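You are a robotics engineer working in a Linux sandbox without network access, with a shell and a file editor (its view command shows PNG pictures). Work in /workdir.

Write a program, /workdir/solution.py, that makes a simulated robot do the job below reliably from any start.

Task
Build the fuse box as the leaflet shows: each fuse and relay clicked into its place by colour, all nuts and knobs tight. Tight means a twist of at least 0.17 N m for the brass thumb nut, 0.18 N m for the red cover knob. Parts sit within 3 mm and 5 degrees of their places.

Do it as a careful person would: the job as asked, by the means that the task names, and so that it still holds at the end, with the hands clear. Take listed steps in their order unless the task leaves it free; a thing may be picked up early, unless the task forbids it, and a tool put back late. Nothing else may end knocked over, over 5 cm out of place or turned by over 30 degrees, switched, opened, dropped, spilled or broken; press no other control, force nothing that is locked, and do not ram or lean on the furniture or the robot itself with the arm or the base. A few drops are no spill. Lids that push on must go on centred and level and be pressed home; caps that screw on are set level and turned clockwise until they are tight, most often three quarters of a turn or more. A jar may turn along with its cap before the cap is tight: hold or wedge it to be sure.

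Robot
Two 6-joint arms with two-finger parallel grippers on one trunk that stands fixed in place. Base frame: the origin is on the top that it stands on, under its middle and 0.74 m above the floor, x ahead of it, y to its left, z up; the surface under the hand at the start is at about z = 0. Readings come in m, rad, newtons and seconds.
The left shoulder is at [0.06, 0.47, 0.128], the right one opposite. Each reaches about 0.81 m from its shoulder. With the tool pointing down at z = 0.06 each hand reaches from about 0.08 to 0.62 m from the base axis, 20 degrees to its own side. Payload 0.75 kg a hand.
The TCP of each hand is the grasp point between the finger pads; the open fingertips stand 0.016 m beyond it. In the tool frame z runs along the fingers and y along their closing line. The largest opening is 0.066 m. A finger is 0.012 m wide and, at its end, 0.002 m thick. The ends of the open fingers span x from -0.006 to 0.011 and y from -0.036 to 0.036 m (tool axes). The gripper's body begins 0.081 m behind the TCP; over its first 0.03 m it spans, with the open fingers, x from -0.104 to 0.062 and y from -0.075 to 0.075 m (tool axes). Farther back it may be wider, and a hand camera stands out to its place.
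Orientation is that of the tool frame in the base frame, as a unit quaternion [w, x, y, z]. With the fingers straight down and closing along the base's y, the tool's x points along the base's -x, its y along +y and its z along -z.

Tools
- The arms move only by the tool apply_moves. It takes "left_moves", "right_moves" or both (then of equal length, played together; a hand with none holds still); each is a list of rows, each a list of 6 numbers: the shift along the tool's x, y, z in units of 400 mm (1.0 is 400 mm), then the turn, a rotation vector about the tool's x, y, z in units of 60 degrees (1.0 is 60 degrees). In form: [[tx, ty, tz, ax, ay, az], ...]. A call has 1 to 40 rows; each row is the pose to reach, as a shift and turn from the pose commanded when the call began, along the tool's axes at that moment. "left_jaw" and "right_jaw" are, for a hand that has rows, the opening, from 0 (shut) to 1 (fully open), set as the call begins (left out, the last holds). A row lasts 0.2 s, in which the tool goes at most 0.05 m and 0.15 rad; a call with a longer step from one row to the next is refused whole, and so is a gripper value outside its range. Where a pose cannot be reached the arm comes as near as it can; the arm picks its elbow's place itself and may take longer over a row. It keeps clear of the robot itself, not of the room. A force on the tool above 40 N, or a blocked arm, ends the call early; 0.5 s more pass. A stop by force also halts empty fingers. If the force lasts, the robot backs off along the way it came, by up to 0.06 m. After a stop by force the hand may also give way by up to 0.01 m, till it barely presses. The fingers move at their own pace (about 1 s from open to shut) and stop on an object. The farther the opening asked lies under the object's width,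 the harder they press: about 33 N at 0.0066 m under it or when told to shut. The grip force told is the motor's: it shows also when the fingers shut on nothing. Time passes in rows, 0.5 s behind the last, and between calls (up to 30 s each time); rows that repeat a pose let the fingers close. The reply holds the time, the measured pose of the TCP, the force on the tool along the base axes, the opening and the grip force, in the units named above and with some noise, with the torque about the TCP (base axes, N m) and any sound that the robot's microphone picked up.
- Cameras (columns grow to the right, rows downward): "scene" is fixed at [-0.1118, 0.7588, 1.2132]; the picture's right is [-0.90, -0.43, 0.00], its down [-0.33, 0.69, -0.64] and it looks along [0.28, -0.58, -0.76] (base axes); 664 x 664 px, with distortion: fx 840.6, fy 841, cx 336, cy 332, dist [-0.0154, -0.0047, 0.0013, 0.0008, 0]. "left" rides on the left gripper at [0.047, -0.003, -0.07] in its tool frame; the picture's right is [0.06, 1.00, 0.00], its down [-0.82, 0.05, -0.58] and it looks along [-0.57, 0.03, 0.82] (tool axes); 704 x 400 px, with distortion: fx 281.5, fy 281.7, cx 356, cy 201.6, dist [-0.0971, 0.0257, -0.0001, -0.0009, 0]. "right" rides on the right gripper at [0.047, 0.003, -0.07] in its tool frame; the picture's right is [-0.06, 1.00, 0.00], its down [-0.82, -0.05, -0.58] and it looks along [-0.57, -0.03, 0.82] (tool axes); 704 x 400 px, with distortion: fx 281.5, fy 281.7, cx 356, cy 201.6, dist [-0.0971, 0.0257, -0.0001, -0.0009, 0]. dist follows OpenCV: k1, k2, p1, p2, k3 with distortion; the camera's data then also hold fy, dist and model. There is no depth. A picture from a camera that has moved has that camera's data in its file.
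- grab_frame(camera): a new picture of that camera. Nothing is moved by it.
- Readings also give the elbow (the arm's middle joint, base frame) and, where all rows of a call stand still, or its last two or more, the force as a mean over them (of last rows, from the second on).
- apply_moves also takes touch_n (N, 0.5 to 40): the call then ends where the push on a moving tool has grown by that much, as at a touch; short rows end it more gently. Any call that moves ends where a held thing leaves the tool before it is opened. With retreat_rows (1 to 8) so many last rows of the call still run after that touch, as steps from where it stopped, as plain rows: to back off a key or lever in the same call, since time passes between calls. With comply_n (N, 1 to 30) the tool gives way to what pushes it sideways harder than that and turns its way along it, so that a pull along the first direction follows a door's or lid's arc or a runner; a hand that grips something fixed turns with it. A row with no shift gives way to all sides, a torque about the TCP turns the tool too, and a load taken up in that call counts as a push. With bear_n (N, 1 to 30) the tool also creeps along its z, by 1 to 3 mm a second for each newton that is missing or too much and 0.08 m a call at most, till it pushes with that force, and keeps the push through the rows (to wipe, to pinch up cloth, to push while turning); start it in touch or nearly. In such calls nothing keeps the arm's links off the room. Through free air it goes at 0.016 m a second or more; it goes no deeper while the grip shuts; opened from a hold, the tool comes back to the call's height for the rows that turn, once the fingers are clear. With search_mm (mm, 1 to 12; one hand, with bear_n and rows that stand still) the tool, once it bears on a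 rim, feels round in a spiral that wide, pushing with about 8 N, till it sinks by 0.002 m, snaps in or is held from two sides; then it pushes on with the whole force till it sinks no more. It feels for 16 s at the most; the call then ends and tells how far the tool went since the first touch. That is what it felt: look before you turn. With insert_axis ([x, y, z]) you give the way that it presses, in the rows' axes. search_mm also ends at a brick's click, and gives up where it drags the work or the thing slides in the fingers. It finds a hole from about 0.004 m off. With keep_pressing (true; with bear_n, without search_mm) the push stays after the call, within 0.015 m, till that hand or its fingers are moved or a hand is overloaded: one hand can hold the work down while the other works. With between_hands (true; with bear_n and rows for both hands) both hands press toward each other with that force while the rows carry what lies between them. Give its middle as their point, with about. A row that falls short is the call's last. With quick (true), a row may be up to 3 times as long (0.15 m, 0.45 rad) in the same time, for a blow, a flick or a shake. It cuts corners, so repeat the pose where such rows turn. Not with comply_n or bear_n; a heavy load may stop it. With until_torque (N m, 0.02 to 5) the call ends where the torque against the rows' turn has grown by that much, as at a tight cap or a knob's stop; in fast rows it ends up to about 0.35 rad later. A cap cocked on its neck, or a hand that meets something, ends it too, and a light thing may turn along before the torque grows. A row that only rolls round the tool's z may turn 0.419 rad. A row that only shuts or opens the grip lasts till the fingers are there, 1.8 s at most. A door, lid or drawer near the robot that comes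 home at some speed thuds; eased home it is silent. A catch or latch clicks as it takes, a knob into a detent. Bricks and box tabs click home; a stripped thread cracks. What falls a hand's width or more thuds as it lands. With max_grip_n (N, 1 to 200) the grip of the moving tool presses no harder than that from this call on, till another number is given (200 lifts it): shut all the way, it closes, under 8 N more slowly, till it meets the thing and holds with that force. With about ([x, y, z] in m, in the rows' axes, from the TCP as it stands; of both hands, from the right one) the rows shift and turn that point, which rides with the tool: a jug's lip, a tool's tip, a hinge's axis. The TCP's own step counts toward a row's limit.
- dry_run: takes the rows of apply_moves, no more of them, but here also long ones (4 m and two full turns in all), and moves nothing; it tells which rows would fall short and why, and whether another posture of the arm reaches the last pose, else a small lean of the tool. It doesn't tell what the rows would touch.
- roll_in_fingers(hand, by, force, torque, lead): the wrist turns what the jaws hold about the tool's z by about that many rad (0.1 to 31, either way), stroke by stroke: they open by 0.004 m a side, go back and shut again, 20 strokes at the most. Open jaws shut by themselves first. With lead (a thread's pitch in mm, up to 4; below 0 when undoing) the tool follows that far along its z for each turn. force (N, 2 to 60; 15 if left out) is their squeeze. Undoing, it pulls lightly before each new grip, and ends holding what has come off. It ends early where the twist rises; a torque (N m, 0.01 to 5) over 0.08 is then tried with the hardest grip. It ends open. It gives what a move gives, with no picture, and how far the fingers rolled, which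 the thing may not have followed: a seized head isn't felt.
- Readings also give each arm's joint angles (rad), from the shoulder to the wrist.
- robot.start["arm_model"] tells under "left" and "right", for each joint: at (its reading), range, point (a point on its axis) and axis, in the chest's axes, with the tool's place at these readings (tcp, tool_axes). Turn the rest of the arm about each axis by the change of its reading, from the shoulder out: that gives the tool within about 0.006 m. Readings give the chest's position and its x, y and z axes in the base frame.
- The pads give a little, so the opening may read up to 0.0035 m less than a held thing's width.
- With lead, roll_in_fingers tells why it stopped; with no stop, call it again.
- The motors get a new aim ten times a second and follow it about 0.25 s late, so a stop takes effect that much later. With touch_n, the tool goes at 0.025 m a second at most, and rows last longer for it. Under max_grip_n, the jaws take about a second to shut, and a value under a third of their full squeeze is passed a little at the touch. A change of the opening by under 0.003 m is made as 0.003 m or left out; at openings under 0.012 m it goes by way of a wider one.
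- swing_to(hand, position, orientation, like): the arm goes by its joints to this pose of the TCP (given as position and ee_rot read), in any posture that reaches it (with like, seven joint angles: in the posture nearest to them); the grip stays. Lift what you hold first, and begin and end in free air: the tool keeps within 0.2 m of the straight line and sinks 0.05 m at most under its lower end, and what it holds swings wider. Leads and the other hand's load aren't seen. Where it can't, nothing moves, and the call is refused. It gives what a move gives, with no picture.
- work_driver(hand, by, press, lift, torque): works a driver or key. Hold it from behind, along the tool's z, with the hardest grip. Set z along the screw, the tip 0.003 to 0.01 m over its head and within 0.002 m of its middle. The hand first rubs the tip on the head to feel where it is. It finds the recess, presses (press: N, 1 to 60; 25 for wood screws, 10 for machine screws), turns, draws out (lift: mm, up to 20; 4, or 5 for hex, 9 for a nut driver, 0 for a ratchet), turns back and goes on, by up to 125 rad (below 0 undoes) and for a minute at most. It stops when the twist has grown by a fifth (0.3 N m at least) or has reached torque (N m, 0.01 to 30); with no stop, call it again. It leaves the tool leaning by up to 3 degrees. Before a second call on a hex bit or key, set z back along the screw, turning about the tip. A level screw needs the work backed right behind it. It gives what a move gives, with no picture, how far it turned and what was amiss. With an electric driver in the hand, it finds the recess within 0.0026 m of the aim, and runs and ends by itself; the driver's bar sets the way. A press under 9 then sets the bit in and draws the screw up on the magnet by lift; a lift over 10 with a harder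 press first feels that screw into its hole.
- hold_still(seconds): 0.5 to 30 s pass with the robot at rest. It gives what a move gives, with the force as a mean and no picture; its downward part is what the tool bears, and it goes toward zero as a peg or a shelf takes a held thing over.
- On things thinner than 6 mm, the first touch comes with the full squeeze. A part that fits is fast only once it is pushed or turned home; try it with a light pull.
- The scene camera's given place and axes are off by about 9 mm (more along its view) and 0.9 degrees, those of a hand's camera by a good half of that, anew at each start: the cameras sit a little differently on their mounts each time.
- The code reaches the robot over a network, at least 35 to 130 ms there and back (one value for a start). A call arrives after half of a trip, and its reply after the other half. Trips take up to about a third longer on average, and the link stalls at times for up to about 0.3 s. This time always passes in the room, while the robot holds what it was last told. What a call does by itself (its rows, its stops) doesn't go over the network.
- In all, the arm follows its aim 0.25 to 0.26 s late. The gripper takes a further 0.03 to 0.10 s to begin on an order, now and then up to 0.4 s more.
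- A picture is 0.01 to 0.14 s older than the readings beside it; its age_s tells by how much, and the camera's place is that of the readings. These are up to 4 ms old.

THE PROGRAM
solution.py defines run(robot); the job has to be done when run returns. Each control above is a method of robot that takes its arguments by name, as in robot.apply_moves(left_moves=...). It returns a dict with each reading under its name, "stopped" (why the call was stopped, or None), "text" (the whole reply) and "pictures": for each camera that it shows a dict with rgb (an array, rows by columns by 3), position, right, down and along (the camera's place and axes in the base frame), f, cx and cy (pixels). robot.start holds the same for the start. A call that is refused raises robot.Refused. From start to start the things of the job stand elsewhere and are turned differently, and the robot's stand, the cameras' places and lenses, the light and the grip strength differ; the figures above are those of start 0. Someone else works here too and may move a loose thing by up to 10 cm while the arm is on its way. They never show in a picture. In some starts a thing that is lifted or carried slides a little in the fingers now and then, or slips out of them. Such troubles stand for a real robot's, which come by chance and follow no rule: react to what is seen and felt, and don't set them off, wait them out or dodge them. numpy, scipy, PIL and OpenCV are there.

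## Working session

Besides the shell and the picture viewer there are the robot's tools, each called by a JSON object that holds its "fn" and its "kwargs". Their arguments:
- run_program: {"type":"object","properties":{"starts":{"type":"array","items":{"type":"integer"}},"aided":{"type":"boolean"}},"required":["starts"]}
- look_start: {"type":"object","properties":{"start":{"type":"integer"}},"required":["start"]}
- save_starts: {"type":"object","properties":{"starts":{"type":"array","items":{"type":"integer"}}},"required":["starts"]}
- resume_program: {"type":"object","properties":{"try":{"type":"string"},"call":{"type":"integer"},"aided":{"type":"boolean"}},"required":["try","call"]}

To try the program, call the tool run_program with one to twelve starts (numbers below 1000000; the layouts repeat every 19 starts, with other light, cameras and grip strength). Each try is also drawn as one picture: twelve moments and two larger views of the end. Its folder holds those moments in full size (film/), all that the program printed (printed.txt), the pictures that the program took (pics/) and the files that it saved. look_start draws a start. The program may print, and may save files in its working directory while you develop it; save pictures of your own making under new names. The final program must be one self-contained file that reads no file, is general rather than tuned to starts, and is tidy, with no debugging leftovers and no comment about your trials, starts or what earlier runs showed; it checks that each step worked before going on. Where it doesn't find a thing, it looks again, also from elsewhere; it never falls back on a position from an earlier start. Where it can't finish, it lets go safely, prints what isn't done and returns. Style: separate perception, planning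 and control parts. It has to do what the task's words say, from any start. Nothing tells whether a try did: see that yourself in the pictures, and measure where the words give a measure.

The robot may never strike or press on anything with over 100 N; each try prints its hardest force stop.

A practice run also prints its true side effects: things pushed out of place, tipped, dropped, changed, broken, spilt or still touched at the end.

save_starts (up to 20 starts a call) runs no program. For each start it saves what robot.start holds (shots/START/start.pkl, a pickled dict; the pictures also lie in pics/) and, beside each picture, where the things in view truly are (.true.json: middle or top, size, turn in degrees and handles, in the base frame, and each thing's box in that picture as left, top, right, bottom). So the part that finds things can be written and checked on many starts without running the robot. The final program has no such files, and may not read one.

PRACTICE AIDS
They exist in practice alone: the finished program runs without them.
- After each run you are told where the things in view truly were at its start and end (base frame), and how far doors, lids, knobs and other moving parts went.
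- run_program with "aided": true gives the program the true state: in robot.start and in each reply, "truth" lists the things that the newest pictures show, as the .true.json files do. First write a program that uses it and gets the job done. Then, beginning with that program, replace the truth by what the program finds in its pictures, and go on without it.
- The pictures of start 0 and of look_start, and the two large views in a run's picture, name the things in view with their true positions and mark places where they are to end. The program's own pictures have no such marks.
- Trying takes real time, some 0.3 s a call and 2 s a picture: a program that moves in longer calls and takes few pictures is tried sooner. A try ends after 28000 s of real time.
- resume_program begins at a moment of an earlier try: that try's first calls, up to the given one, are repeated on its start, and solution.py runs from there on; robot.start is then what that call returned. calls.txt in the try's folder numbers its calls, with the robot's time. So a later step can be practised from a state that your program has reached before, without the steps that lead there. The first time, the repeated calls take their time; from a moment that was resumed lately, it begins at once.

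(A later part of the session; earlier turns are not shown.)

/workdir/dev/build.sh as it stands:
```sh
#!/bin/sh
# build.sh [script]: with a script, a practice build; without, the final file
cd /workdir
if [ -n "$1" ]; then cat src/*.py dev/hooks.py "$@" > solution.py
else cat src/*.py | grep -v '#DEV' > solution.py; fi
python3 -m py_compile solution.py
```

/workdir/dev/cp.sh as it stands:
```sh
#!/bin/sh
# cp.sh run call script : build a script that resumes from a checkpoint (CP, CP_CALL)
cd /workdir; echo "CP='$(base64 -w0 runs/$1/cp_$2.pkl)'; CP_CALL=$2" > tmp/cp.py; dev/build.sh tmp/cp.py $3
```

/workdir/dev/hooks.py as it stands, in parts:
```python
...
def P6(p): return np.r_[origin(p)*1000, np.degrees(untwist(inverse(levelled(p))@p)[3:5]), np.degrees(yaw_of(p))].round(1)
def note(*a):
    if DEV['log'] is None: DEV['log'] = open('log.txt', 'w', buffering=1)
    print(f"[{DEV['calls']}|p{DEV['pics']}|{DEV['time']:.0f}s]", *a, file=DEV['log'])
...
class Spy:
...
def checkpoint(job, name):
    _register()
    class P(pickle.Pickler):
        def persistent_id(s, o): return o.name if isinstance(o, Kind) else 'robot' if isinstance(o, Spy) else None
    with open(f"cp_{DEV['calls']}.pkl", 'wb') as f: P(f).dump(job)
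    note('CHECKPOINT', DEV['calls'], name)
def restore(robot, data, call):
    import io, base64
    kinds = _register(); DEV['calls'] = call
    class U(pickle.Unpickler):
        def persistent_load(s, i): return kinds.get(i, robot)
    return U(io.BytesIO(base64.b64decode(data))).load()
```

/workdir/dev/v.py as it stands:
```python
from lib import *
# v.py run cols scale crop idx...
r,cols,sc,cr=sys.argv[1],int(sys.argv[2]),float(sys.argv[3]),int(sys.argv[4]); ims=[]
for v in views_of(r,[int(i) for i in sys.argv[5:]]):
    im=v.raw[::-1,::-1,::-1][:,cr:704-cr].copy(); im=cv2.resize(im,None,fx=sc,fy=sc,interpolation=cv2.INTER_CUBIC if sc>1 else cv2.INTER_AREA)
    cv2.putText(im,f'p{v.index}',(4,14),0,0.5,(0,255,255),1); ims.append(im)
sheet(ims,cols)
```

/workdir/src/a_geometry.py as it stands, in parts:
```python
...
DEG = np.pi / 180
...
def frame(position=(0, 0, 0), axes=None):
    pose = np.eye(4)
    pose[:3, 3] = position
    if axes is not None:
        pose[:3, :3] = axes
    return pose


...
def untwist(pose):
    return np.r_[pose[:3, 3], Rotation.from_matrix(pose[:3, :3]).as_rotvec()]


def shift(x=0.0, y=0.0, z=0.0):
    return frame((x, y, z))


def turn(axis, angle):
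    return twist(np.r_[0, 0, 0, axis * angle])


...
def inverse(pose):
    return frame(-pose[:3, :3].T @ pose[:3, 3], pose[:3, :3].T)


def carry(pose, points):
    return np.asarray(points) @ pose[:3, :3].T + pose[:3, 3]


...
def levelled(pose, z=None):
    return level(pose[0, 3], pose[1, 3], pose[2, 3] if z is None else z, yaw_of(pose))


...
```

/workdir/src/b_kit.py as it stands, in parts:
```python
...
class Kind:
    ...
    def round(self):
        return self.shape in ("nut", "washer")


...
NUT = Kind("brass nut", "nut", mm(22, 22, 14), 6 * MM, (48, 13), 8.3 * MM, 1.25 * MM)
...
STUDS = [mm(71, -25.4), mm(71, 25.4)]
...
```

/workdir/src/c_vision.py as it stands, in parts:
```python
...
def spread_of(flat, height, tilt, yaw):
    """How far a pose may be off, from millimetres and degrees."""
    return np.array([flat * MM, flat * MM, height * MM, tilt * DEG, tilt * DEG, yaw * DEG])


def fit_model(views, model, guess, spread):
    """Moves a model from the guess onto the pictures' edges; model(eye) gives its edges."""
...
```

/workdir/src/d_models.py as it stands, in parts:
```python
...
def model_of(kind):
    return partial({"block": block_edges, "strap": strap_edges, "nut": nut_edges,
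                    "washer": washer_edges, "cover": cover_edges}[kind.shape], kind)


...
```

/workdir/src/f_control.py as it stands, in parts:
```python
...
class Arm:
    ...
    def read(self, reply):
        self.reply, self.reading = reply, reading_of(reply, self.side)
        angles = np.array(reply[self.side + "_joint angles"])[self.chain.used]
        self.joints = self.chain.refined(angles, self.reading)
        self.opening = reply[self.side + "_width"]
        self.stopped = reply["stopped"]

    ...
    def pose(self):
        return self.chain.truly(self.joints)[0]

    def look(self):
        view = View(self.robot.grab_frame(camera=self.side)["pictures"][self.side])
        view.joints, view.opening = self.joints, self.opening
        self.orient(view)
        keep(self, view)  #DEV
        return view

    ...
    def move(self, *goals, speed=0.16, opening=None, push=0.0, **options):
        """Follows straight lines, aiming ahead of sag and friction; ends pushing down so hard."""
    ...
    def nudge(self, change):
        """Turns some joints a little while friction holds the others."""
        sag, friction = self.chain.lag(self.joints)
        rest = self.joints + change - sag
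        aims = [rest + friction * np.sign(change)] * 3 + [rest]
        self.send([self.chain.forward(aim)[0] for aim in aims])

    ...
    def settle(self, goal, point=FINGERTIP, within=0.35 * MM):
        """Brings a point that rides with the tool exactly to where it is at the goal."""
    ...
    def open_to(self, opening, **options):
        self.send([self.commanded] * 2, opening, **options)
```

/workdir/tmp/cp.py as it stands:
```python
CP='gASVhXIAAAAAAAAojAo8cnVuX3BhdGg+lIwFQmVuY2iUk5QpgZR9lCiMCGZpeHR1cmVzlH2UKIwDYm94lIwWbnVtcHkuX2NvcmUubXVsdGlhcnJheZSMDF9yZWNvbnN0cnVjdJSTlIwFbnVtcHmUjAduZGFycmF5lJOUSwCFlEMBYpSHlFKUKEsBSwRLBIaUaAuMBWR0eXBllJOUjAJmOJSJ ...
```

{"fn": "resume_program", "kwargs": {"try": "010_start2", "call": 245, "aided": true}}

```text
start 2: the program ran to its end; ended at 623 s after 90 calls; force stops 0; side effects: none; picture: runs/011_start2/film.png
truly, at the start (base frame, m): fuse box body middle [0.182, -0.123, 0.039], turned -77.0 degrees; main fuse middle [0.384, 0.112, 0.014], turned -80.0 degrees; flat washer middle [0.356, 0.153, 0.012], turned -78.0 degrees; flat washer middle [0.404, 0.184, 0.007], turned -92.0 degrees; clear cover middle [0.127, 0.221, 0.026], turned -73.0 degrees; red blade fuse middle [0.225, -0.442, 0.022], turned -90.0 degrees; yellow blade fuse middle [0.225, -0.302, 0.022], turned -90.0 degrees; green blade fuse middle [0.225, -0.498, 0.022], turned -90.0 degrees; orange blade fuse middle [0.225, -0.358, 0.022], turned -90.0 degrees; yellow blade fuse middle [0.225, -0.386, 0.022], turned -90.0 degrees; red blade fuse middle [0.225, -0.33, 0.022], turned -90.0 degrees; orange blade fuse middle [0.225, -0.47, 0.022], turned -90.0 degrees; green blade fuse middle [0.225, -0.414, 0.022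], turned -90.0 degrees; grey power relay middle [0.295, -0.429, 0.024], turned -90.0 degrees; blue power relay middle [0.295, -0.313, 0.024], turned -90.0 degrees; blue power relay middle [0.295, -0.487, 0.024], turned -90.0 degrees
truly, at the end (base frame, m): fuse box body middle [0.177, -0.132, 0.039], turned -79.0 degrees; main fuse middle [0.156, -0.208, 0.041], turned -79.0 degrees; flat washer middle [0.182, -0.204, 0.04], turned -11.0 degrees; flat washer middle [0.131, -0.213, 0.04], turned -56.0 degrees; clear cover middle [0.127, 0.221, 0.026], turned -73.0 degrees; green blade fuse middle [0.225, -0.498, 0.022], turned -90.0 degrees; red blade fuse middle [0.225, -0.33, 0.022], turned -90.0 degrees; orange blade fuse middle [0.225, -0.47, 0.022], turned -90.0 degrees; blue power relay middle [0.295, -0.313, 0.024], turned -90.0 degrees; white power relay middle [0.295, -0.371, 0.024], turned -90.0 degrees; brass thumb nut middle [0.131, -0.213, 0.05], turned -3.0 degrees; red cover knob middle [0.354, 0.286, 0.013], turned -103.0 degrees; brass thumb nut middle [0.402, 0.276, 0.013], turned -95.0 degrees; red cover knob middle [0.4, 0.317, 0.013], turned -90.0 degrees; leaflet middle [0.527, -0.201, 0.133], turned -97.0 degrees
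```

```bash
cd /workdir && cut -c1-420 runs/011_start2/log.txt
```

```text
[245|p0|0s] axis [ -0.09   0.04 -95.01] [ 0. -0.  1.] [-0.2   0.09  0.52 -2.43 -2.07  0.27]
[245|p0|0s] start tips [-0.   0.5  5.2  0.3 -0.   0. ] F [0.3, 2.5, 7.5] M [-0.07, -0.02, -0.01] w 0.0215 29.9 j6 1.023 lag 1.3
[246|p0|491s] roll tips [ -1.1  -2.7   2.5  -0.1  -0.5 -86. ] F [1.8, 2.3, 1.6] M [-0.15, 0.1, -0.05] w 0.0215 29.9 j6 2.527 lag -0.5
[247|p0|492s] roll tips [  -1.4   -2.6    2.4    0.1   -0.6 -107.2] F [0.0, -0.6, 1.7] M [-0.02, 0.04, -0.03] w 0.0215 29.8 j6 2.899 lag 1.8
[249|p0|494s] open tips [  -1.2   -2.8    2.4    0.2   -0.6 -107.4] F [1.8, 2.2, -1.6] M [-0.01, 0.06, -0.02] w 0.0285 0.0 j6 2.902 lag -2.9
[250|p1|494s]    nut [-0.5  0.3 -5.8  0.  -0.  -0. ] 0.75 box [ 0.6  0.3 -0.5  0.   0.1  0. ] 27 0.87
[251|p1|498s] back tips [  -1.2   -2.     3.1    0.3   -0.4 -135.7] F [1.6, 3.1, -0.1] M [-0.15, 0.11, -0.05] w 0.0285 0.2 j6 -2.885 lag -13.6
[252|p2|498s]    nut [-0.8  0.  -5.1  0.  -0.  -0. ] 0.71 box [ 1.  -0.3 -0.8  0.1 -0.1 -0.2] 61 0.97
[254|p2|501s]     settled 2 [-0.15 -0.04 -0.72]
[255|p2|502s] shut tips [  -0.4    0.2    3.2    0.1    0.2 -135.8] F [-0.3, 0.7, 0.2] M [0.0, 0.14, -0.05] w 0.0213 30.3 j6 -2.883 lag 4.6
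[256|p2|504s] roll tips [ -0.4  -1.    3.   -0.1   0.1 138.4] F [-1.0, -1.9, -1.2] M [0.07, -0.05, 0.04] w 0.0213 29.8 j6 -1.383 lag 4.6
[257|p2|507s] roll tips [-0.4 -0.9  3.  -0.1 -0.3 52.6] F [0.2, 0.6, -0.5] M [-0.03, 0.07, 0.02] w 0.0213 29.6 j6 0.113 lag 9.5
[258|p2|510s] roll tips [ -0.3  -0.7   2.9   0.3  -0.3 -33. ] F [-0.6, 0.8, -1.2] M [-0.21, 0.04, 0.0] w 0.0213 30.5 j6 1.607 lag 13.8
[259|p2|512s] roll tips [  -0.3   -0.6    2.9    0.3    0.1 -107.7] F [0.8, 2.3, -0.7] M [-0.02, 0.11, -0.05] w 0.0213 29.8 j6 2.911 lag 3.5
[261|p2|514s] open tips [  -0.7   -1.1    2.7    0.4   -0.1 -107.8] F [0.6, -0.4, -1.6] M [0.15, -0.06, 0.0] w 0.0293 0.0 j6 2.914 lag 0.4
[262|p3|514s]    nut [-0.6 -0.9 -6.2  0.1 -0.  -0. ] 0.75 box [ 2.  -0.  -0.6  0.   0.1 -0. ] 40 1.0
[263|p3|518s] back tips [   0.3   -0.5    2.8    0.4    0.3 -135.5] F [-0.4, 0.6, 0.1] M [0.04, -0.05, -0.01] w 0.0293 0.1 j6 -2.885 lag -0.1
[264|p4|518s]    nut [-0.1 -1.3 -6.3  0.  -0.  -0. ] 0.72 box [ 2.4  0.2 -1.1  0.1 -0.1 -0.1] 68 1.0
[265|p4|520s]     settled 1 [ 0.33 -0.02  0.01]
[266|p4|521s] shut tips [   0.8   -0.4    2.8    0.4    0.4 -135.4] F [-0.7, -3.2, -0.8] M [0.15, -0.09, 0.02] w 0.0213 29.9 j6 -2.886 lag 1.4
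[267|p4|523s] roll tips [  0.2  -1.9   2.5   0.    0.4 139.2] F [0.1, -1.7, -1.1] M [-0.17, -0.03, 0.09] w 0.0213 30.1 j6 -1.395 lag 10.8
[268|p4|526s] roll tips [-0.1 -1.5  2.5 -0.3 -0.2 53.2] F [-0.6, -2.4, 0.0] M [-0.25, 0.01, 0.06] w 0.0213 30.1 j6 0.105 lag 9.2
[269|p4|528s] roll tips [ -0.2   0.2   2.3   0.6  -0.4 -32.7] F [0.1, -0.3, 0.3] M [-0.13, 0.11, 0.01] w 0.0213 29.9 j6 1.607 lag 9.5
[270|p4|531s] roll tips [  -0.1   -0.1    2.     0.6    0.2 -106.5] F [0.1, 1.1, 0.1] M [0.12, -0.2, 0.08] w 0.0213 30.6 j6 2.897 lag 13.1
[272|p4|534s] open tips [  -0.3   -0.6    2.1    0.6    0.1 -106.6] F [0.1, -1.0, -2.4] M [0.13, -0.05, 0.05] w 0.0293 0.0 j6 2.899 lag -0.5
[273|p5|534s]    nut [-0.3 -1.2 -6.9  0.1 -0.   0. ] 0.79 box [ 2.6  0.1 -0.6  0.   0.1  0.1] 43 0.98
[274|p5|537s] back tips [   0.1   -0.1    2.2    0.5    0.5 -134.6] F [-1.4, -1.9, -1.2] M [0.13, -0.08, 0.05] w 0.0293 0.1 j6 -2.895 lag -4.7
[275|p6|537s]    nut [-0.1 -1.6 -7.1  0.1 -0.   0. ] 0.74 box [ 2.7 -0.1 -1.1  0.1 -0.1  0.1] 69 1.0
[275|p6|537s]     settled 0 [-0.11 -0.08  0.27]
[276|p6|539s] shut tips [   1.    -0.9    2.3    0.6    0.4 -134.2] F [0.1, -2.2, 0.5] M [0.11, -0.09, 0.07] w 0.0213 29.5 j6 -2.904 lag -0.2
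[277|p6|541s] roll tips [  0.4  -3.4   1.9   0.2   0.6 140.6] F [1.1, -3.2, 3.3] M [-0.11, -0.1, 0.13] w 0.0213 29.9 j6 -1.416 lag 12.8
[278|p6|543s] roll tips [-0.6 -1.9  1.7 -0.3 -0.3 54.4] F [0.0, -1.6, -0.2] M [-0.19, 0.06, 0.05] w 0.0213 30.4 j6 0.087 lag 8.6
[279|p6|546s] roll tips [ -0.9  -0.3   1.7   0.6  -0.5 -31.5] F [-0.4, 0.6, 0.9] M [-0.08, 0.11, 0.0] w 0.0213 30.1 j6 1.588 lag 9.1
[280|p6|548s] roll tips [  -0.1   -0.6    1.6    0.7    0.2 -107. ] F [-0.5, 0.8, -0.5] M [-0.04, 0.11, -0.01] w 0.0213 29.2 j6 2.906 lag 4.2
[282|p6|551s] open tips [   0.2   -0.7    1.7    0.8    0.2 -107.1] F [0.0, 2.1, -0.7] M [-0.07, 0.06, -0.06] w 0.0293 0.0 j6 2.909 lag -0.9
[283|p7|551s]    nut [-0.4 -1.5 -7.5  0.1 -0.  -0. ] 0.72 box [ 3.1 -0.2 -0.5  0.   0.1  0.1] 45 1.0
[284|p7|555s] back tips [  -0.1   -0.9    1.9    0.7    0.4 -134.9] F [-0.7, -3.2, -2.3] M [0.13, -0.11, 0.05] w 0.0293 0.0 j6 -2.887 lag -3.7
[285|p8|555s]    nut [ 0.1 -1.9 -7.6  0.1 -0.   0. ] 0.72 box [ 3.2 -0.1 -0.9  0.1 -0.1  0. ] 68 1.0
[286|p8|556s]     settled 1 [-0.2   0.5   0.62]
[287|p8|558s] shut tips [   1.5   -0.4    2.     0.6    0.7 -134.8] F [0.3, -1.4, 0.7] M [0.02, -0.12, 0.02] w 0.0213 29.6 j6 -2.892 lag 2.8
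[288|p8|561s] roll tips [  1.   -4.    1.7   0.1   0.8 139.3] F [-0.4, -6.7, 4.4] M [-0.13, 0.09, 0.04] w 0.0213 29.7 j6 -1.391 lag 2.4
[289|p8|564s] roll tips [-1.1 -1.2  1.5 -0.4 -0.4 53.7] F [-2.2, -2.1, 0.3] M [-0.3, -0.11, 0.1] w 0.0213 30.1 j6 0.105 lag 8.9
[290|p8|566s] roll tips [ -0.8   0.3   1.4   0.7  -0.7 -32.2] F [-0.7, 1.1, -0.3] M [-0.06, 0.14, -0.01] w 0.0213 29.6 j6 1.607 lag 8.9
[291|p8|568s] roll tips [  -0.3    0.1    1.4    0.9    0.3 -106.7] F [0.4, 0.7, 0.2] M [-0.15, 0.01, 0.0] w 0.0213 30.2 j6 2.907 lag 1.5
[293|p8|571s] open tips [  -0.2    0.     1.4    1.     0.3 -106.8] F [0.4, 1.5, -0.3] M [-0.04, 0.13, -0.04] w 0.0293 0.1 j6 2.909 lag -0.7
[294|p9|571s]    nut [-0.8 -1.3 -7.6  0.1 -0.  -0. ] 0.57 box [ 3.6 -0.9 -0.7  0.   0.1  0.1] 49 1.0
[295|p9|575s] back tips [  -0.9    0.6    1.4    0.5    0.7 -134.9] F [0.0, 1.8, 0.6] M [-0.16, 0.13, -0.03] w 0.0293 0.1 j6 -2.883 lag -9.4
[296|p10|575s]    nut [-0.1 -2.  -7.4  0.1 -0.   0. ] 0.56 box [ 4.  -0.8 -1.   0.1 -0.1 -0. ] 69 1.0
[299|p10|579s]     settled 3 [-0.06  0.06 -0.05]
[300|p10|580s] shut tips [   0.9   -0.7    1.6    0.8    0.7 -135.1] F [1.7, 3.3, -0.1] M [-0.11, 0.03, 0.0] w 0.0213 29.9 j6 -2.88 lag -0.1
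[301|p10|583s] roll tips [  0.   -3.5   1.3  -0.    0.9 139.2] F [-0.6, -4.7, 5.0] M [-0.03, 0.14, 0.06] w 0.0213 29.8 j6 -1.384 lag 5.0
[302|p10|587s] roll tips [-1.9 -1.3  0.9 -0.5 -0.4 53.9] F [-1.2, -1.7, -0.1] M [-0.15, -0.14, 0.12] w 0.0213 29.8 j6 0.105 lag 15.9
[303|p10|589s] roll tips [ -1.3   0.1   0.8   0.7  -0.7 -32.3] F [0.0, 1.3, -0.4] M [-0.12, 0.08, -0.01] w 0.0213 30.3 j6 1.609 lag 11.4
[304|p10|591s] roll tips [  -0.2   -0.5    0.8    1.     0.3 -106.1] F [-1.1, -0.5, 0.2] M [-0.09, 0.05, -0.03] w 0.0213 29.8 j6 2.897 lag 13.5
[306|p10|594s] open tips [  -0.    -0.1    0.7    1.1    0.4 -106.1] F [0.4, 0.2, 0.2] M [-0.13, 0.11, -0.06] w 0.0293 0.1 j6 2.899 lag 0.4
[307|p11|594s]    nut [-0.3 -0.9 -8.   0.  -0.   0. ] 0.42 box [ 3.5 -0.5 -0.6  0.   0.1  0.1] 48 0.98
[308|p11|597s] back tips [   0.1   -0.     0.9    0.6    0.8 -134.3] F [1.2, 2.5, -0.2] M [-0.15, 0.11, -0.05] w 0.0293 0.0 j6 -2.894 lag -7.9
[309|p12|597s]    nut [ 0.4 -1.9 -8.6  0.1 -0.   0. ] 0.53 box [ 3.6 -0.3 -0.9  0.1 -0.1  0.1] 68 1.0
[309|p12|597s]     settled 0 [-0.22 -0.1   0.49]
[310|p12|599s] shut tips [   0.8   -0.3    0.9    0.7    0.9 -133.9] F [1.0, -1.3, 1.0] M [0.12, -0.07, 0.01] w 0.0213 29.9 j6 -2.904 lag -0.7
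[311|p12|600s]    < apply_moves stopped in row 6 (right hand): the held thing left the tool; the commanded pose is now the measured one {}
[311|p12|600s] time: 600.1
left_position: [0.3864, 0.4371, 0.2048]
left_ee_rot: [-0.186, -0.007, 0.982, -0.039]
left_contact_force: [-0.4, -0.2, 0.1]
left_moment: [0.03, -0.02, 0.02]
left_width: 0.0658
left_grip_force: 0.0
left_joint angles: [0.042, 0.14, 0.0, 1.52, 0.099, 1.852, 0.065]
left_elbow: [0.1609, 0.4661, 0.417]
right_position: [0.1418, -0.1998, 0.0711]
right_ee_rot: [-0.01, 0.997, 0.078, 0.021]
right_contact_force: [2.3, 0.0, -0.9]
right_moment: [0.15, 0.02, -0.04]
right_width: 0.0
right_grip_force: 21.5
right_joint angles: [1.3, -0.12, 0.0, 2.264, -0.042, 0.963, -1.976]
right_elbow: [0.0662, -0.4
[311|p12|600s] roll tips [  2.9  -1.1   0.9  -0.3   1.  172.7] F [2.3, 0.0, -0.9] M [0.15, 0.02, -0.04] w 0.0 21.5 j6 -1.976 lag -0.0
[311|p12|600s] CHECKPOINT 311 snug
[312|p13|600s]    nut [ 0.   0.  -8.6  0.   0.   0. ] 0.0 box [ 1.7 -1.6 -0.6  0.3 -0.1  1.5] 25 0.18
[313|p13|601s] tighten tips [  2.9  -1.1   1.   -0.4   1.  170.7] F [-0.2, -0.6, 0.0] M [-0.05, -0.01, -0.02] w 0.0 22.4 j6 -1.941 lag 5.9
[314|p13|603s] tighten tips [  2.9  -1.1   1.1  -0.3   1.  168.3] F [-0.3, -1.1, -1.1] M [0.19, -0.03, -0.01] w 0.0 22.2 j6 -1.899 lag 3.9
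[315|p13|604s] tighten tips [  2.9  -1.1   1.2  -0.4   1.  166.1] F [-0.3, -1.6, -0.1] M [0.14, -0.09, -0.01] w 0.0 22.4 j6 -1.86 lag 3.8
[316|p14|604s]    nut [ 0.   0.  -8.6  0.   0.   0. ] 0.0 box [-0.9 -6.3 -0.6  0.1 -0.2 -2.4] 55 0.53
[317|p14|605s] tighten tips [  2.9  -1.1   1.2  -0.5   1.  163.9] F [-0.2, -0.4, -1.7] M [0.15, -0.1, 0.02] w 0.0 22.2 j6 -1.822 lag 5.8
[318|p14|606s] tighten tips [  2.9  -1.    1.2  -0.5   0.9 161.6] F [-0.4, 0.1, 0.6] M [-0.11, 0.0, 0.03] w 0.0 23.0 j6 -1.782 lag 7.8
[319|p14|608s] tighten tips [  2.9  -1.1   1.1  -0.5   0.9 159.1] F [0.2, 0.6, 0.2] M [-0.05, -0.03, 0.03] w 0.0 22.1 j6 -1.738 lag 3.8
[320|p15|608s]    nut [ 0.   0.  -8.6  0.   0.   0. ] 0.0 box [-1.  -6.4 -0.6  0.  -0.2 -2.4] 48 0.5
[321|p15|609s] tighten tips [  2.9  -1.2   1.1  -0.6   0.9 156.7] F [-0.2, -0.5, 0.3] M [-0.04, -0.05, 0.03] w 0.0 22.5 j6 -1.696 lag 1.8
[322|p15|610s] tighten tips [  2.8  -1.2   1.1  -0.6   0.8 154.8] F [0.0, 0.6, -1.1] M [0.16, -0.1, 0.02] w 0.0 22.1 j6 -1.663 lag 7.7
[323|p15|611s] tighten tips [  2.8  -1.3   1.2  -0.6   0.8 152. ] F [-0.6, -1.3, -1.5] M [0.18, -0.04, 0.04] w 0.0 22.2 j6 -1.616 lag -0.5
[324|p16|611s]    nut [ 0.   0.  -8.6  0.   0.   0. ] 0.0 box [-0.9 -6.4 -0.6  0.  -0.1 -2.4] 44 0.56
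[325|p16|613s] tighten tips [  2.7  -1.1   1.3  -0.6   0.7 149.9] F [-0.5, -3.2, -0.6] M [0.17, -0.09, 0.03] w 0.0 22.2 j6 -1.58 lag 3.3
[326|p16|614s] tighten tips [  2.8  -1.1   1.4  -0.6   0.7 147.7] F [-0.8, -1.2, 0.4] M [0.01, -0.03, 0.06] w 0.0 21.8 j6 -1.541 lag 4.9
[327|p16|615s] tighten tips [  2.7  -1.1   1.3  -0.7   0.7 145.7] F [-0.1, 2.1, -1.0] M [0.14, -0.08, 0.03] w 0.0 22.5 j6 -1.506 lag 10.3
[328|p17|615s]    nut [ 0.   0.  -8.6  0.   0.   0. ] 0.0 box [ 0.3 -4.7 -0.3 -0.  -0.1  0.1] 13 0.22
[329|p17|616s] tighten tips [  2.8  -1.1   1.3  -0.7   0.6 143.3] F [0.2, 1.2, 1.5] M [-0.02, -0.04, 0.07] w 0.0 22.1 j6 -1.464 lag 7.9
[330|p17|618s] tighten tips [  2.8  -1.2   1.3  -0.7   0.6 141. ] F [-1.1, -1.5, 1.4] M [-0.05, -0.05, 0.02] w 0.0 22.7 j6 -1.425 lag 9.0
[333|p18|620s]    nut [ 1.4  1.6 -8.5 -0.   0.  -0. ] 0.06 box [ 0.5  0.6 -0.  -0.   0.  -0.2] 13 0.21
```

```bash
cd /workdir/dev && python3 v.py 011_start2 4 1.2 210 1 2 5 6 9 10 11 12 18 19
```

```text
(no output)
```

View /workdir/tmp/a.png

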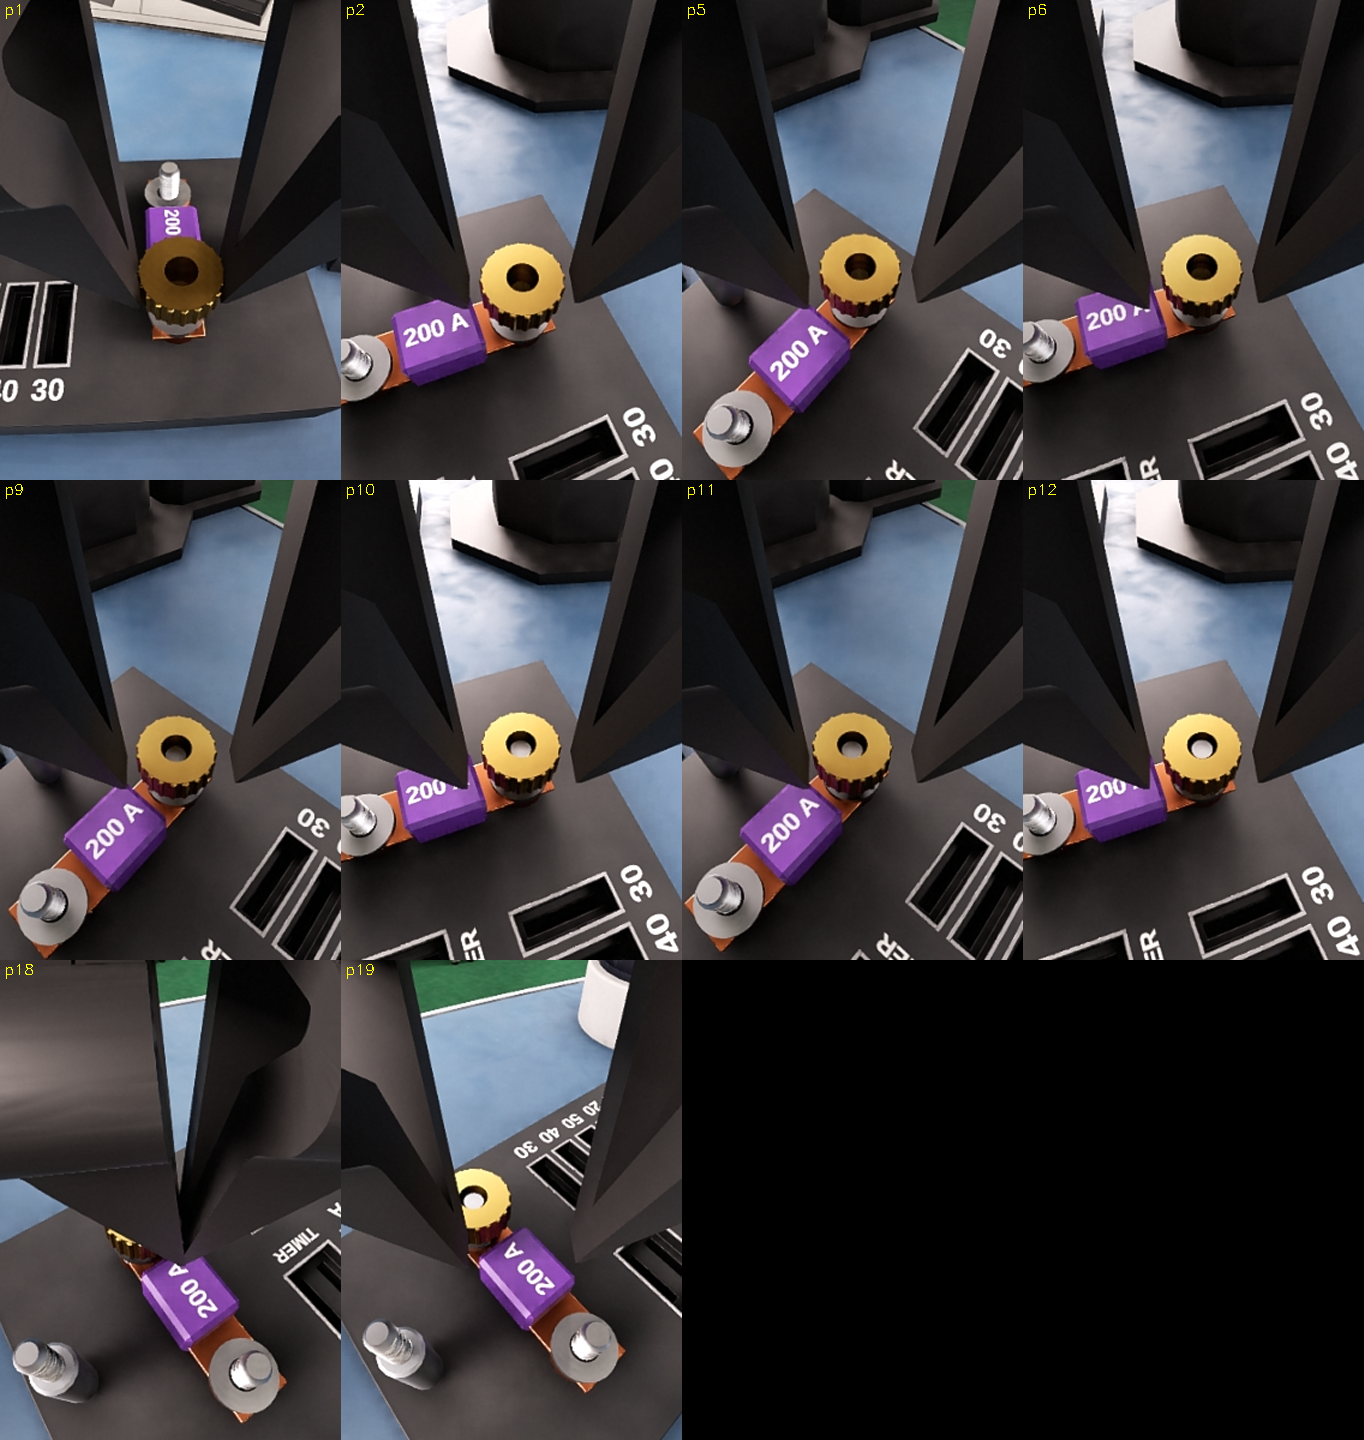

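```bash
cd /workdir
cat > exp/e5.py <<'EOF'
def run(robot):
    robot = Spy(robot); bench, H, Lk, top = restore(robot, CP, CP_CALL); a = H.right
    def st(tag):
        note(tag, 'tips', P6(inverse(top) @ a.pose @ shift(z=0.016) @ turn(Y, np.pi)), 'F', a.reply['right_contact_force'], 'M', a.reply['right_moment'], 'w', a.opening, 'j6', a.joints[5].round(3), 'lag', (untwist(inverse(a.reading) @ a.commanded)[5] * 1000).round(1))
    def roll(angle, rate=0.4, **kw):
        n = int(abs(angle) / rate) + 1
        a.read(robot.apply_moves(right_moves=[[0, 0, 0, 0, 0, angle * (i + 1) / n / (60 * DEG)] for i in range(n)], **kw))
        if a.stopped: a.commanded = a.commanded @ turn(Z, untwist(inverse(a.commanded) @ a.reading)[5])
        else: a.commanded = a.commanded @ turn(Z, angle)
    def nut(p):
        v = a.look(); f = fit_model([v], model_of(NUT), p, spread_of(1.5, 0.2, 0.3, 1)); b = fit_model([v], box_model, bench.box, spread_of(1.5, 0.2, 0.1, 1))
        bench.fixtures['box'] = levelled(b.pose, 0)
        note('   nut', P6(inverse(top) @ f.pose), round(f.share, 2), 'stud', carry(inverse(top) @ b.pose, np.r_[STUDS[0], 0.05])[:2] * 1000, 'box', P6(b.pose)[[2, 5]], round(b.matched), round(b.share, 2)); return levelled(f.pose, p[2, 3])
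    def regrip(p):
        a.nudge(np.zeros(6)); a.open_to(0.029); roll(-2.9 - a.joints[5]); p = nut(p)
        a.settle(frame(carry(p, (0.014 - 0.006 + 0.016) * Z), a.pose[:3, :3]) @ shift(x=-0.0007), 0.016 * Z); a.open_to(0); st('shut'); return p
    st('start'); p = top @ shift(z=-0.0055)
    for k in range(6):
        by = 2.9 - a.joints[5]; roll(by, 0.4, until_torque=0.1); st('roll'); p = p @ shift(z=-by / 2 / np.pi * 0.00125); p = regrip(p)
    checkpoint((bench, H, Lk, top, p), 'nearly')
    for k in range(40):
        if a.joints[5] > 2.0: p = regrip(p)
        j = a.joints[5]; roll(0.8, 0.05, until_torque=0.1); st('slow'); p = p @ shift(z=-(a.joints[5] - j) / 2 / np.pi * 0.00125); p = nut(p)
        if a.stopped: break
    checkpoint((bench, H, Lk, top, p), 'snug')
    for k in range(14):
        if a.joints[5] > 2.95: break
        roll(0.03, 0.02); st('tighten')
        if k % 2: p = nut(p)
    a.nudge(np.zeros(6)); a.open_to(0.029); nut(p); a.move(shift(z=0.04) @ a.pose, speed=0.06); a.look()
EOF
dev/cp.sh 010_start2 245 exp/e5.py
```

```text
(no output)
```

{"fn": "resume_program", "kwargs": {"try": "010_start2", "call": 245, "aided": true}}

```text
start 2: the program ran to its end; ended at 695 s after 132 calls; force stops 0; side effects: none; picture: runs/012_start2/film.png
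truly, at the start (base frame, m): fuse box body middle [0.182, -0.123, 0.039], turned -77.0 degrees; main fuse middle [0.384, 0.112, 0.014], turned -80.0 degrees; flat washer middle [0.356, 0.153, 0.012], turned -78.0 degrees; flat washer middle [0.404, 0.184, 0.007], turned -92.0 degrees; clear cover middle [0.127, 0.221, 0.026], turned -73.0 degrees; red blade fuse middle [0.225, -0.442, 0.022], turned -90.0 degrees; yellow blade fuse middle [0.225, -0.302, 0.022], turned -90.0 degrees; green blade fuse middle [0.225, -0.498, 0.022], turned -90.0 degrees; orange blade fuse middle [0.225, -0.358, 0.022], turned -90.0 degrees; yellow blade fuse middle [0.225, -0.386, 0.022], turned -90.0 degrees; red blade fuse middle [0.225, -0.33, 0.022], turned -90.0 degrees; orange blade fuse middle [0.225, -0.47, 0.022], turned -90.0 degrees; green blade fuse middle [0.225, -0.414, 0.022], turned -90.0 degrees; grey power relay middle [0.295, -0.429, 0.024], turned -90.0 degrees; blue power relay middle [0.295, -0.313, 0.024], turned -90.0 degrees; blue power relay middle [0.295, -0.487, 0.024], turned -90.0 degrees
truly, at the end (base frame, m): fuse box body middle [0.18, -0.13, 0.039], turned -78.0 degrees; main fuse middle [0.162, -0.206, 0.041], turned -78.0 degrees; flat washer middle [0.186, -0.201, 0.04], turned -11.0 degrees; flat washer middle [0.137, -0.211, 0.04], turned -58.0 degrees; clear cover middle [0.127, 0.221, 0.026], turned -73.0 degrees; red blade fuse middle [0.225, -0.442, 0.022], turned -90.0 degrees; yellow blade fuse middle [0.225, -0.302, 0.022], turned -90.0 degrees; green blade fuse middle [0.225, -0.498, 0.022], turned -90.0 degrees; orange blade fuse middle [0.225, -0.358, 0.022], turned -90.0 degrees; yellow blade fuse middle [0.225, -0.386,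 0.022], turned -90.0 degrees; red blade fuse middle [0.225, -0.33, 0.022], turned -90.0 degrees; orange blade fuse middle [0.225, -0.47, 0.022], turned -90.0 degrees; green blade fuse middle [0.225, -0.414, 0.022], turned -90.0 degrees; grey power relay middle [0.295, -0.429, 0.024], turned -90.0 degrees; blue power relay middle [0.295, -0.313, 0.024], turned -90.0 degrees; white power relay middle [0.295, -0.371, 0.024], turned -90.0 degrees
```

```bash
cd /workdir; cut -c1-260 runs/012_start2/log.txt
```

```text
[245|p0|0s] start tips [-0.   0.5  5.2  0.3 -0.   0. ] F [0.3, 2.5, 7.5] M [-0.07, -0.02, -0.01] w 0.0215 j6 1.023 lag 1.3
[246|p0|490s] roll tips [  -0.7   -2.7    3.3    0.    -0.6 -107.4] F [0.6, 2.4, 1.5] M [-0.02, 0.06, -0.08] w 0.0215 j6 2.899 lag 3.3
[250|p1|496s]    nut [-0.3  0.1 -5.9  0.  -0.  -0. ] 0.71 stud [ 0.26 -0.57] box [ -0.3 -77.4] 55 0.87
[255|p1|503s]     settled 5 [-0.01  0.36  0.65]
[256|p1|504s] shut tips [  -0.8   -0.4    2.8    0.2   -0.1 -135.1] F [0.6, 0.1, 0.2] M [0.09, -0.07, -0.01] w 0.0213 j6 -2.895 lag -1.0
[257|p1|510s] roll tips [  -1.    -0.7    2.1    0.3   -0.3 -106.9] F [0.6, 0.2, -0.2] M [0.07, 0.11, 0.03] w 0.0213 j6 2.899 lag 4.5
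[261|p2|516s]    nut [-0.9 -0.3 -7.   0.2  0.1 -0. ] 0.75 stud [-0.28 -0.83] box [ -0.3 -77.4] 57 0.92
[269|p2|528s]     settled 7 [ 0.53 -0.27  0.61]
[270|p2|529s] shut tips [  -1.3   -1.     1.6    0.4   -0.5 -134.1] F [-0.8, 2.1, -0.2] M [-0.06, 0.15, 0.02] w 0.0215 j6 -2.909 lag -2.1
[271|p2|533s] roll tips [  -1.8   -0.9    1.3    0.2   -0.6 -106.4] F [0.0, -0.4, 0.7] M [-0.09, 0.21, -0.03] w 0.0213 j6 2.892 lag 7.1
[275|p3|539s]    nut [-1.2 -0.8 -8.2  0.2  0.1  0. ] 0.74 stud [-0.75 -1.39] box [ -0.3 -77.5] 57 0.9
[283|p3|551s]     settled 7 [0.49 0.59 0.47]
[284|p3|552s] shut tips [  -1.4   -1.     0.4    0.4   -0.7 -134.7] F [0.3, -0.5, -0.7] M [0.1, -0.03, -0.02] w 0.0213 j6 -2.899 lag 2.0
[285|p3|556s] roll tips [  -1.5   -1.3   -0.1    0.2   -0.8 -106.7] F [-0.1, -0.4, -0.2] M [0.26, 0.12, -0.04] w 0.0213 j6 2.897 lag 5.6
[289|p4|562s]    nut [-1.3 -1.6 -9.3  0.2  0.1 -0. ] 0.75 stud [-0.76 -2.18] box [ -0.3 -77.4] 56 0.89
[290|p4|564s]     settled 1 [0.07 0.28 0.58]
[291|p4|565s] shut tips [  -1.8   -2.1   -0.7    0.6   -0.9 -134.8] F [0.2, -0.1, -0.6] M [0.14, -0.08, -0.01] w 0.0215 j6 -2.896 lag 2.2
[292|p4|569s] roll tips [  -1.4   -2.6   -1.3    0.3   -1.1 -106.3] F [1.3, 2.7, 0.0] M [-0.15, 0.17, 0.04] w 0.0213 j6 2.89 lag 12.5
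[296|p5|575s]    nut [ -1.4  -2.3 -10.5   0.2   0.2   0. ] 0.74 stud [-0.65 -2.93] box [ -0.2 -77.6] 52 0.85
[304|p5|587s]     settled 7 [ 0.17 -0.14  0.46]
[305|p5|588s] shut tips [  -1.8   -2.9   -1.9    0.8   -0.9 -134.7] F [0.4, 4.2, 0.9] M [-0.15, 0.19, -0.02] w 0.0215 j6 -2.894 lag -1.7
[306|p5|594s] roll tips [  -2.4   -3.5   -2.2    0.2   -1.3 -106. ] F [-0.3, 0.8, -0.4] M [-0.21, 0.09, 0.06] w 0.0213 j6 2.887 lag 11.9
[310|p6|600s]    nut [ -2.5  -3.2 -11.7   0.2   0.1  -0. ] 0.72 stud [-1.77 -3.75] box [ -0.2 -77.8] 53 0.88
[313|p6|605s]     settled 3 [ 0.34 -0.    0.38]
[314|p6|606s] shut tips [  -3.2   -3.9   -3.2    1.2   -1.2 -133.8] F [2.0, 4.8, -0.2] M [-0.09, 0.26, -0.01] w 0.0215 j6 -2.901 lag 2.5
[314|p6|606s] CHECKPOINT 314 nearly
[315|p6|610s] slow tips [  -3.5   -3.6   -3.4    1.5   -0.2 -179.1] F [0.2, 0.5, -0.4] M [0.24, -0.02, 0.06] w 0.0215 j6 -2.11 lag 10.4
[316|p7|610s]    nut [ -2.5  -3.5 -11.8   0.2   0.1  -0. ] 0.64 stud [-2.32 -3.76] box [ -0.9 -77.7] 151 0.97
[317|p7|614s] slow tips [ -3.7  -3.3  -3.6   1.2   0.7 135. ] F [-1.1, 1.7, 0.7] M [0.05, 0.06, -0.02] w 0.0215 j6 -1.311 lag 10.2
[318|p8|614s]    nut [ -3.   -4.  -12.    0.1   0.1  -0. ] 0.65 stud [-2.63 -4.69] box [ -0.2 -77.5] 39 0.75
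[319|p8|618s] slow tips [-3.4 -3.3 -3.6  0.3  1.2 89.5] F [-0.9, 0.4, 0.0] M [0.15, -0.02, 0.09] w 0.0215 j6 -0.519 lag 17.1
[320|p9|618s]    nut [ -3.5  -4.2 -12.1   0.1   0.2   0. ] 0.7 stud [-2.92 -4.52] box [ -0.5 -77.7] 163 0.94
[321|p9|622s] slow tips [-3.  -3.6 -3.7 -0.7  0.9 43.2] F [0.0, 2.0, -0.1] M [0.06, 0.22, -0.01] w 0.0215 j6 0.288 lag 8.0
[322|p10|622s]    nut [ -3.8  -4.2 -12.3   0.2   0.2  -0. ] 0.68 stud [-3.16 -4.7 ] box [ -0.1 -77.6] 41 0.73
[323|p10|627s] slow tips [-2.7 -4.  -3.7 -1.3 -0.1 -3. ] F [1.4, 0.8, -1.0] M [0.07, 0.14, -0.02] w 0.0213 j6 1.094 lag 2.4
[324|p11|627s]    nut [ -3.6  -3.8 -12.4   0.1   0.2   0. ] 0.73 stud [-2.75 -4.11] box [ -0.7 -77.8] 131 0.96
[325|p11|632s] slow tips [ -3.2  -4.4  -3.7  -1.   -1.3 -48.7] F [0.7, 3.3, 0.1] M [-0.05, 0.1, 0.01] w 0.0213 j6 1.897 lag 4.2
[326|p12|632s]    nut [ -3.7  -3.7 -12.6   0.2   0.2  -0. ] 0.67 stud [-3.09 -4.22] box [ -0.4 -78. ] 92 0.96
[327|p12|636s] slow tips [ -3.4  -4.6  -3.8   0.2  -1.8 -94.4] F [-0.6, -2.9, -0.2] M [0.03, 0.19, 0.01] w 0.0213 j6 2.695 lag 7.2
[328|p13|636s]    nut [ -3.4  -3.7 -12.7   0.1   0.2   0. ] 0.73 stud [-2.99 -4.28] box [ -0.1 -78. ] 26 0.76
[332|p14|642s]    nut [ -3.1  -4.1 -12.8   0.1   0.2   0. ] 0.75 stud [-2.47 -4.75] box [ -0.2 -78. ] 49 0.88
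[340|p14|653s]     settled 7 [ 0.4  -0.41  0.74]
[341|p14|654s] shut tips [  -4.    -5.4   -4.1    1.7   -1.5 -133.3] F [0.5, 3.9, 0.8] M [-0.09, 0.19, 0.0] w 0.0217 j6 -2.898 lag 2.4
[342|p14|658s] slow tips [  -4.3   -4.7   -4.3    2.1    0.1 -179. ] F [-0.3, 2.7, 0.3] M [-0.28, 0.11, -0.01] w 0.0217 j6 -2.098 lag 5.4
[343|p15|658s]    nut [ -3.2  -4.6 -12.9   0.2   0.2  -0. ] 0.7 stud [-3.03 -4.78] box [ -0.8 -77.8] 152 0.98
[344|p15|663s] slow tips [ -4.5  -4.6  -4.4   1.3   1.4 135.3] F [-0.2, 2.0, -1.0] M [-0.05, 0.17, -0.01] w 0.0217 j6 -1.3 lag 6.8
[345|p16|663s]    nut [ -3.7  -5.4 -13.1   0.2   0.1  -0. ] 0.72 stud [-3.38 -5.89] box [ -0.2 -77.6] 40 0.77
[346|p16|668s] slow tips [-4.1 -4.5 -4.4 -0.2  1.8 89.6] F [-1.1, -2.6, -0.1] M [0.17, 0.02, 0.13] w 0.0215 j6 -0.504 lag 11.4
[347|p17|668s]    nut [ -4.2  -5.6 -13.2   0.2   0.1  -0. ] 0.75 stud [-3.57 -5.85] box [ -0.4 -77.9] 155 0.9
[348|p17|672s] slow tips [-3.8 -4.7 -4.3 -1.5  1.  43.9] F [0.5, 0.0, -0.1] M [0.24, -0.05, 0.09] w 0.0217 j6 0.293 lag 12.4
[349|p18|672s]    nut [ -4.8  -5.4 -13.4   0.2   0.1  -0. ] 0.8 stud [-4.15 -5.71] box [ -0.1 -78. ] 44 0.75
[350|p18|674s]    < apply_moves stopped in row 7 (right hand): the torque grew by the amount asked; the commanded pose is now the measured one {}
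[350|p18|674s] slow tips [-4.3 -5.  -4.1 -1.8  0.6 28.7] F [-0.3, 0.1, 0.1] M [0.06, -0.12, -0.02] w 0.0217 j6 0.56 lag -0.0
[351|p19|674s]    nut [ -5.4  -5.4 -13.4   0.2   0.1  -0. ] 0.81 stud [-4.71 -5.55] box [ -0.  -78.3] 31 0.79
[351|p19|674s] CHECKPOINT 351 snug
[352|p19|676s] tighten tips [-4.4 -5.  -4.1 -1.8  0.6 28.8] F [0.4, 1.7, -0.2] M [-0.14, -0.08, 0.14] w 0.0217 j6 0.56 lag 32.6
[353|p19|676s] tighten tips [-4.4 -5.1 -4.2 -1.8  0.6 28.5] F [1.2, 1.4, 0.6] M [0.12, -0.03, 0.32] w 0.0217 j6 0.564 lag 58.2
[354|p20|676s]    nut [ -5.4  -5.5 -13.4   0.2   0.1  -0. ] 0.81 stud [-4.77 -5.73] box [ -0.1 -78.2] 31 0.79
[355|p20|678s] tighten tips [-4.8 -5.2 -4.2 -1.9  0.6 26.4] F [-0.6, 0.1, 0.7] M [0.24, 0.0, 0.32] w 0.0217 j6 0.602 lag 51.4
[356|p20|679s] tighten tips [-4.6 -5.1 -4.3 -2.2  0.4 24.5] F [0.9, 1.1, 3.1] M [-0.14, 0.15, 0.24] w 0.0217 j6 0.642 lag 47.2
[357|p21|679s]    nut [ -5.7  -5.3 -13.4   0.2   0.2  -0. ] 0.77 stud [-4.78 -5.8 ] box [ -0.1 -78.1] 32 0.74
[358|p21|680s] tighten tips [-5.  -5.  -4.2 -2.   0.4 23.1] F [0.9, 0.6, 0.6] M [0.14, -0.01, 0.28] w 0.022 j6 0.661 lag 53.8
[359|p21|681s] tighten tips [-4.8 -5.1 -4.3 -2.1  0.3 20.7] F [-0.6, -0.3, 0.8] M [-0.09, 0.18, 0.19] w 0.022 j6 0.707 lag 41.4
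[360|p22|681s]    nut [ -5.7  -5.2 -13.4   0.2   0.2  -0. ] 0.74 stud [-4.89 -5.72] box [ -0.1 -78.2] 36 0.78
[361|p22|682s] tighten tips [-4.7 -5.  -4.3 -2.1  0.2 19.3] F [-0.2, -4.0, 0.2] M [0.22, 0.01, 0.22] w 0.022 j6 0.73 lag 48.0
[362|p22|683s] tighten tips [-4.9 -5.1 -4.4 -2.2  0.2 17.3] F [-1.7, -2.8, 0.0] M [0.16, -0.1, 0.27] w 0.022 j6 0.766 lag 42.5
[363|p23|683s]    nut [ -5.8  -5.1 -13.4   0.1   0.2  -0. ] 0.75 stud [-4.87 -5.72] box [ -0.1 -78.1] 39 0.82
[364|p23|684s] tighten tips [-5.2 -5.2 -4.5 -2.2  0.2 15.9] F [0.0, 3.6, 2.7] M [-0.3, -0.04, 0.2] w 0.022 j6 0.791 lag 47.3
[365|p23|685s] tighten tips [-5.2 -5.2 -4.5 -2.3  0.1 13.6] F [0.5, -0.3, 0.7] M [-0.07, 0.15, 0.12] w 0.0217 j6 0.832 lag 38.0
[366|p24|685s]    nut [ -5.9  -5.1 -13.4   0.2   0.1  -0. ] 0.71 stud [-5.1  -5.93] box [ -0.1 -78.3] 42 0.75
[367|p24|686s] tighten tips [-5.2 -5.1 -4.4 -2.2  0.1 11.7] F [0.2, 0.1, -1.0] M [-0.04, 0.12, 0.09] w 0.0217 j6 0.862 lag 33.1
[368|p24|687s] tighten tips [-5.1 -5.2 -4.4 -2.2 -0.1  9.6] F [0.1, 0.9, 0.3] M [-0.03, 0.16, 0.06] w 0.0215 j6 0.901 lag 28.1
[369|p25|687s]    nut [ -5.8  -5.1 -13.4   0.2   0.2  -0. ] 0.73 stud [-5.02 -5.77] box [ -0.2 -78.3] 56 0.81
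[370|p25|688s] tighten tips [-5.1 -5.2 -4.4 -2.1  0.   7.6] F [0.3, 0.7, 0.1] M [-0.08, 0.14, 0.05] w 0.0215 j6 0.93 lag 23.2
[371|p25|689s] tighten tips [-4.8 -5.1 -4.5 -2.1 -0.1  6.2] F [0.6, -0.8, 2.5] M [-0.14, 0.14, 0.03] w 0.0215 j6 0.956 lag 28.5
[372|p26|689s]    nut [ -5.9  -5.1 -13.4   0.2   0.2  -0. ] 0.74 stud [-4.98 -5.59] box [ -0.7 -78.3] 79 0.87
[375|p27|692s]    nut [ -5.9  -5.1 -13.4   0.1   0.2  -0. ] 0.75 stud [-4.99 -5.78] box [ -0.5 -78.4] 71 0.83
```

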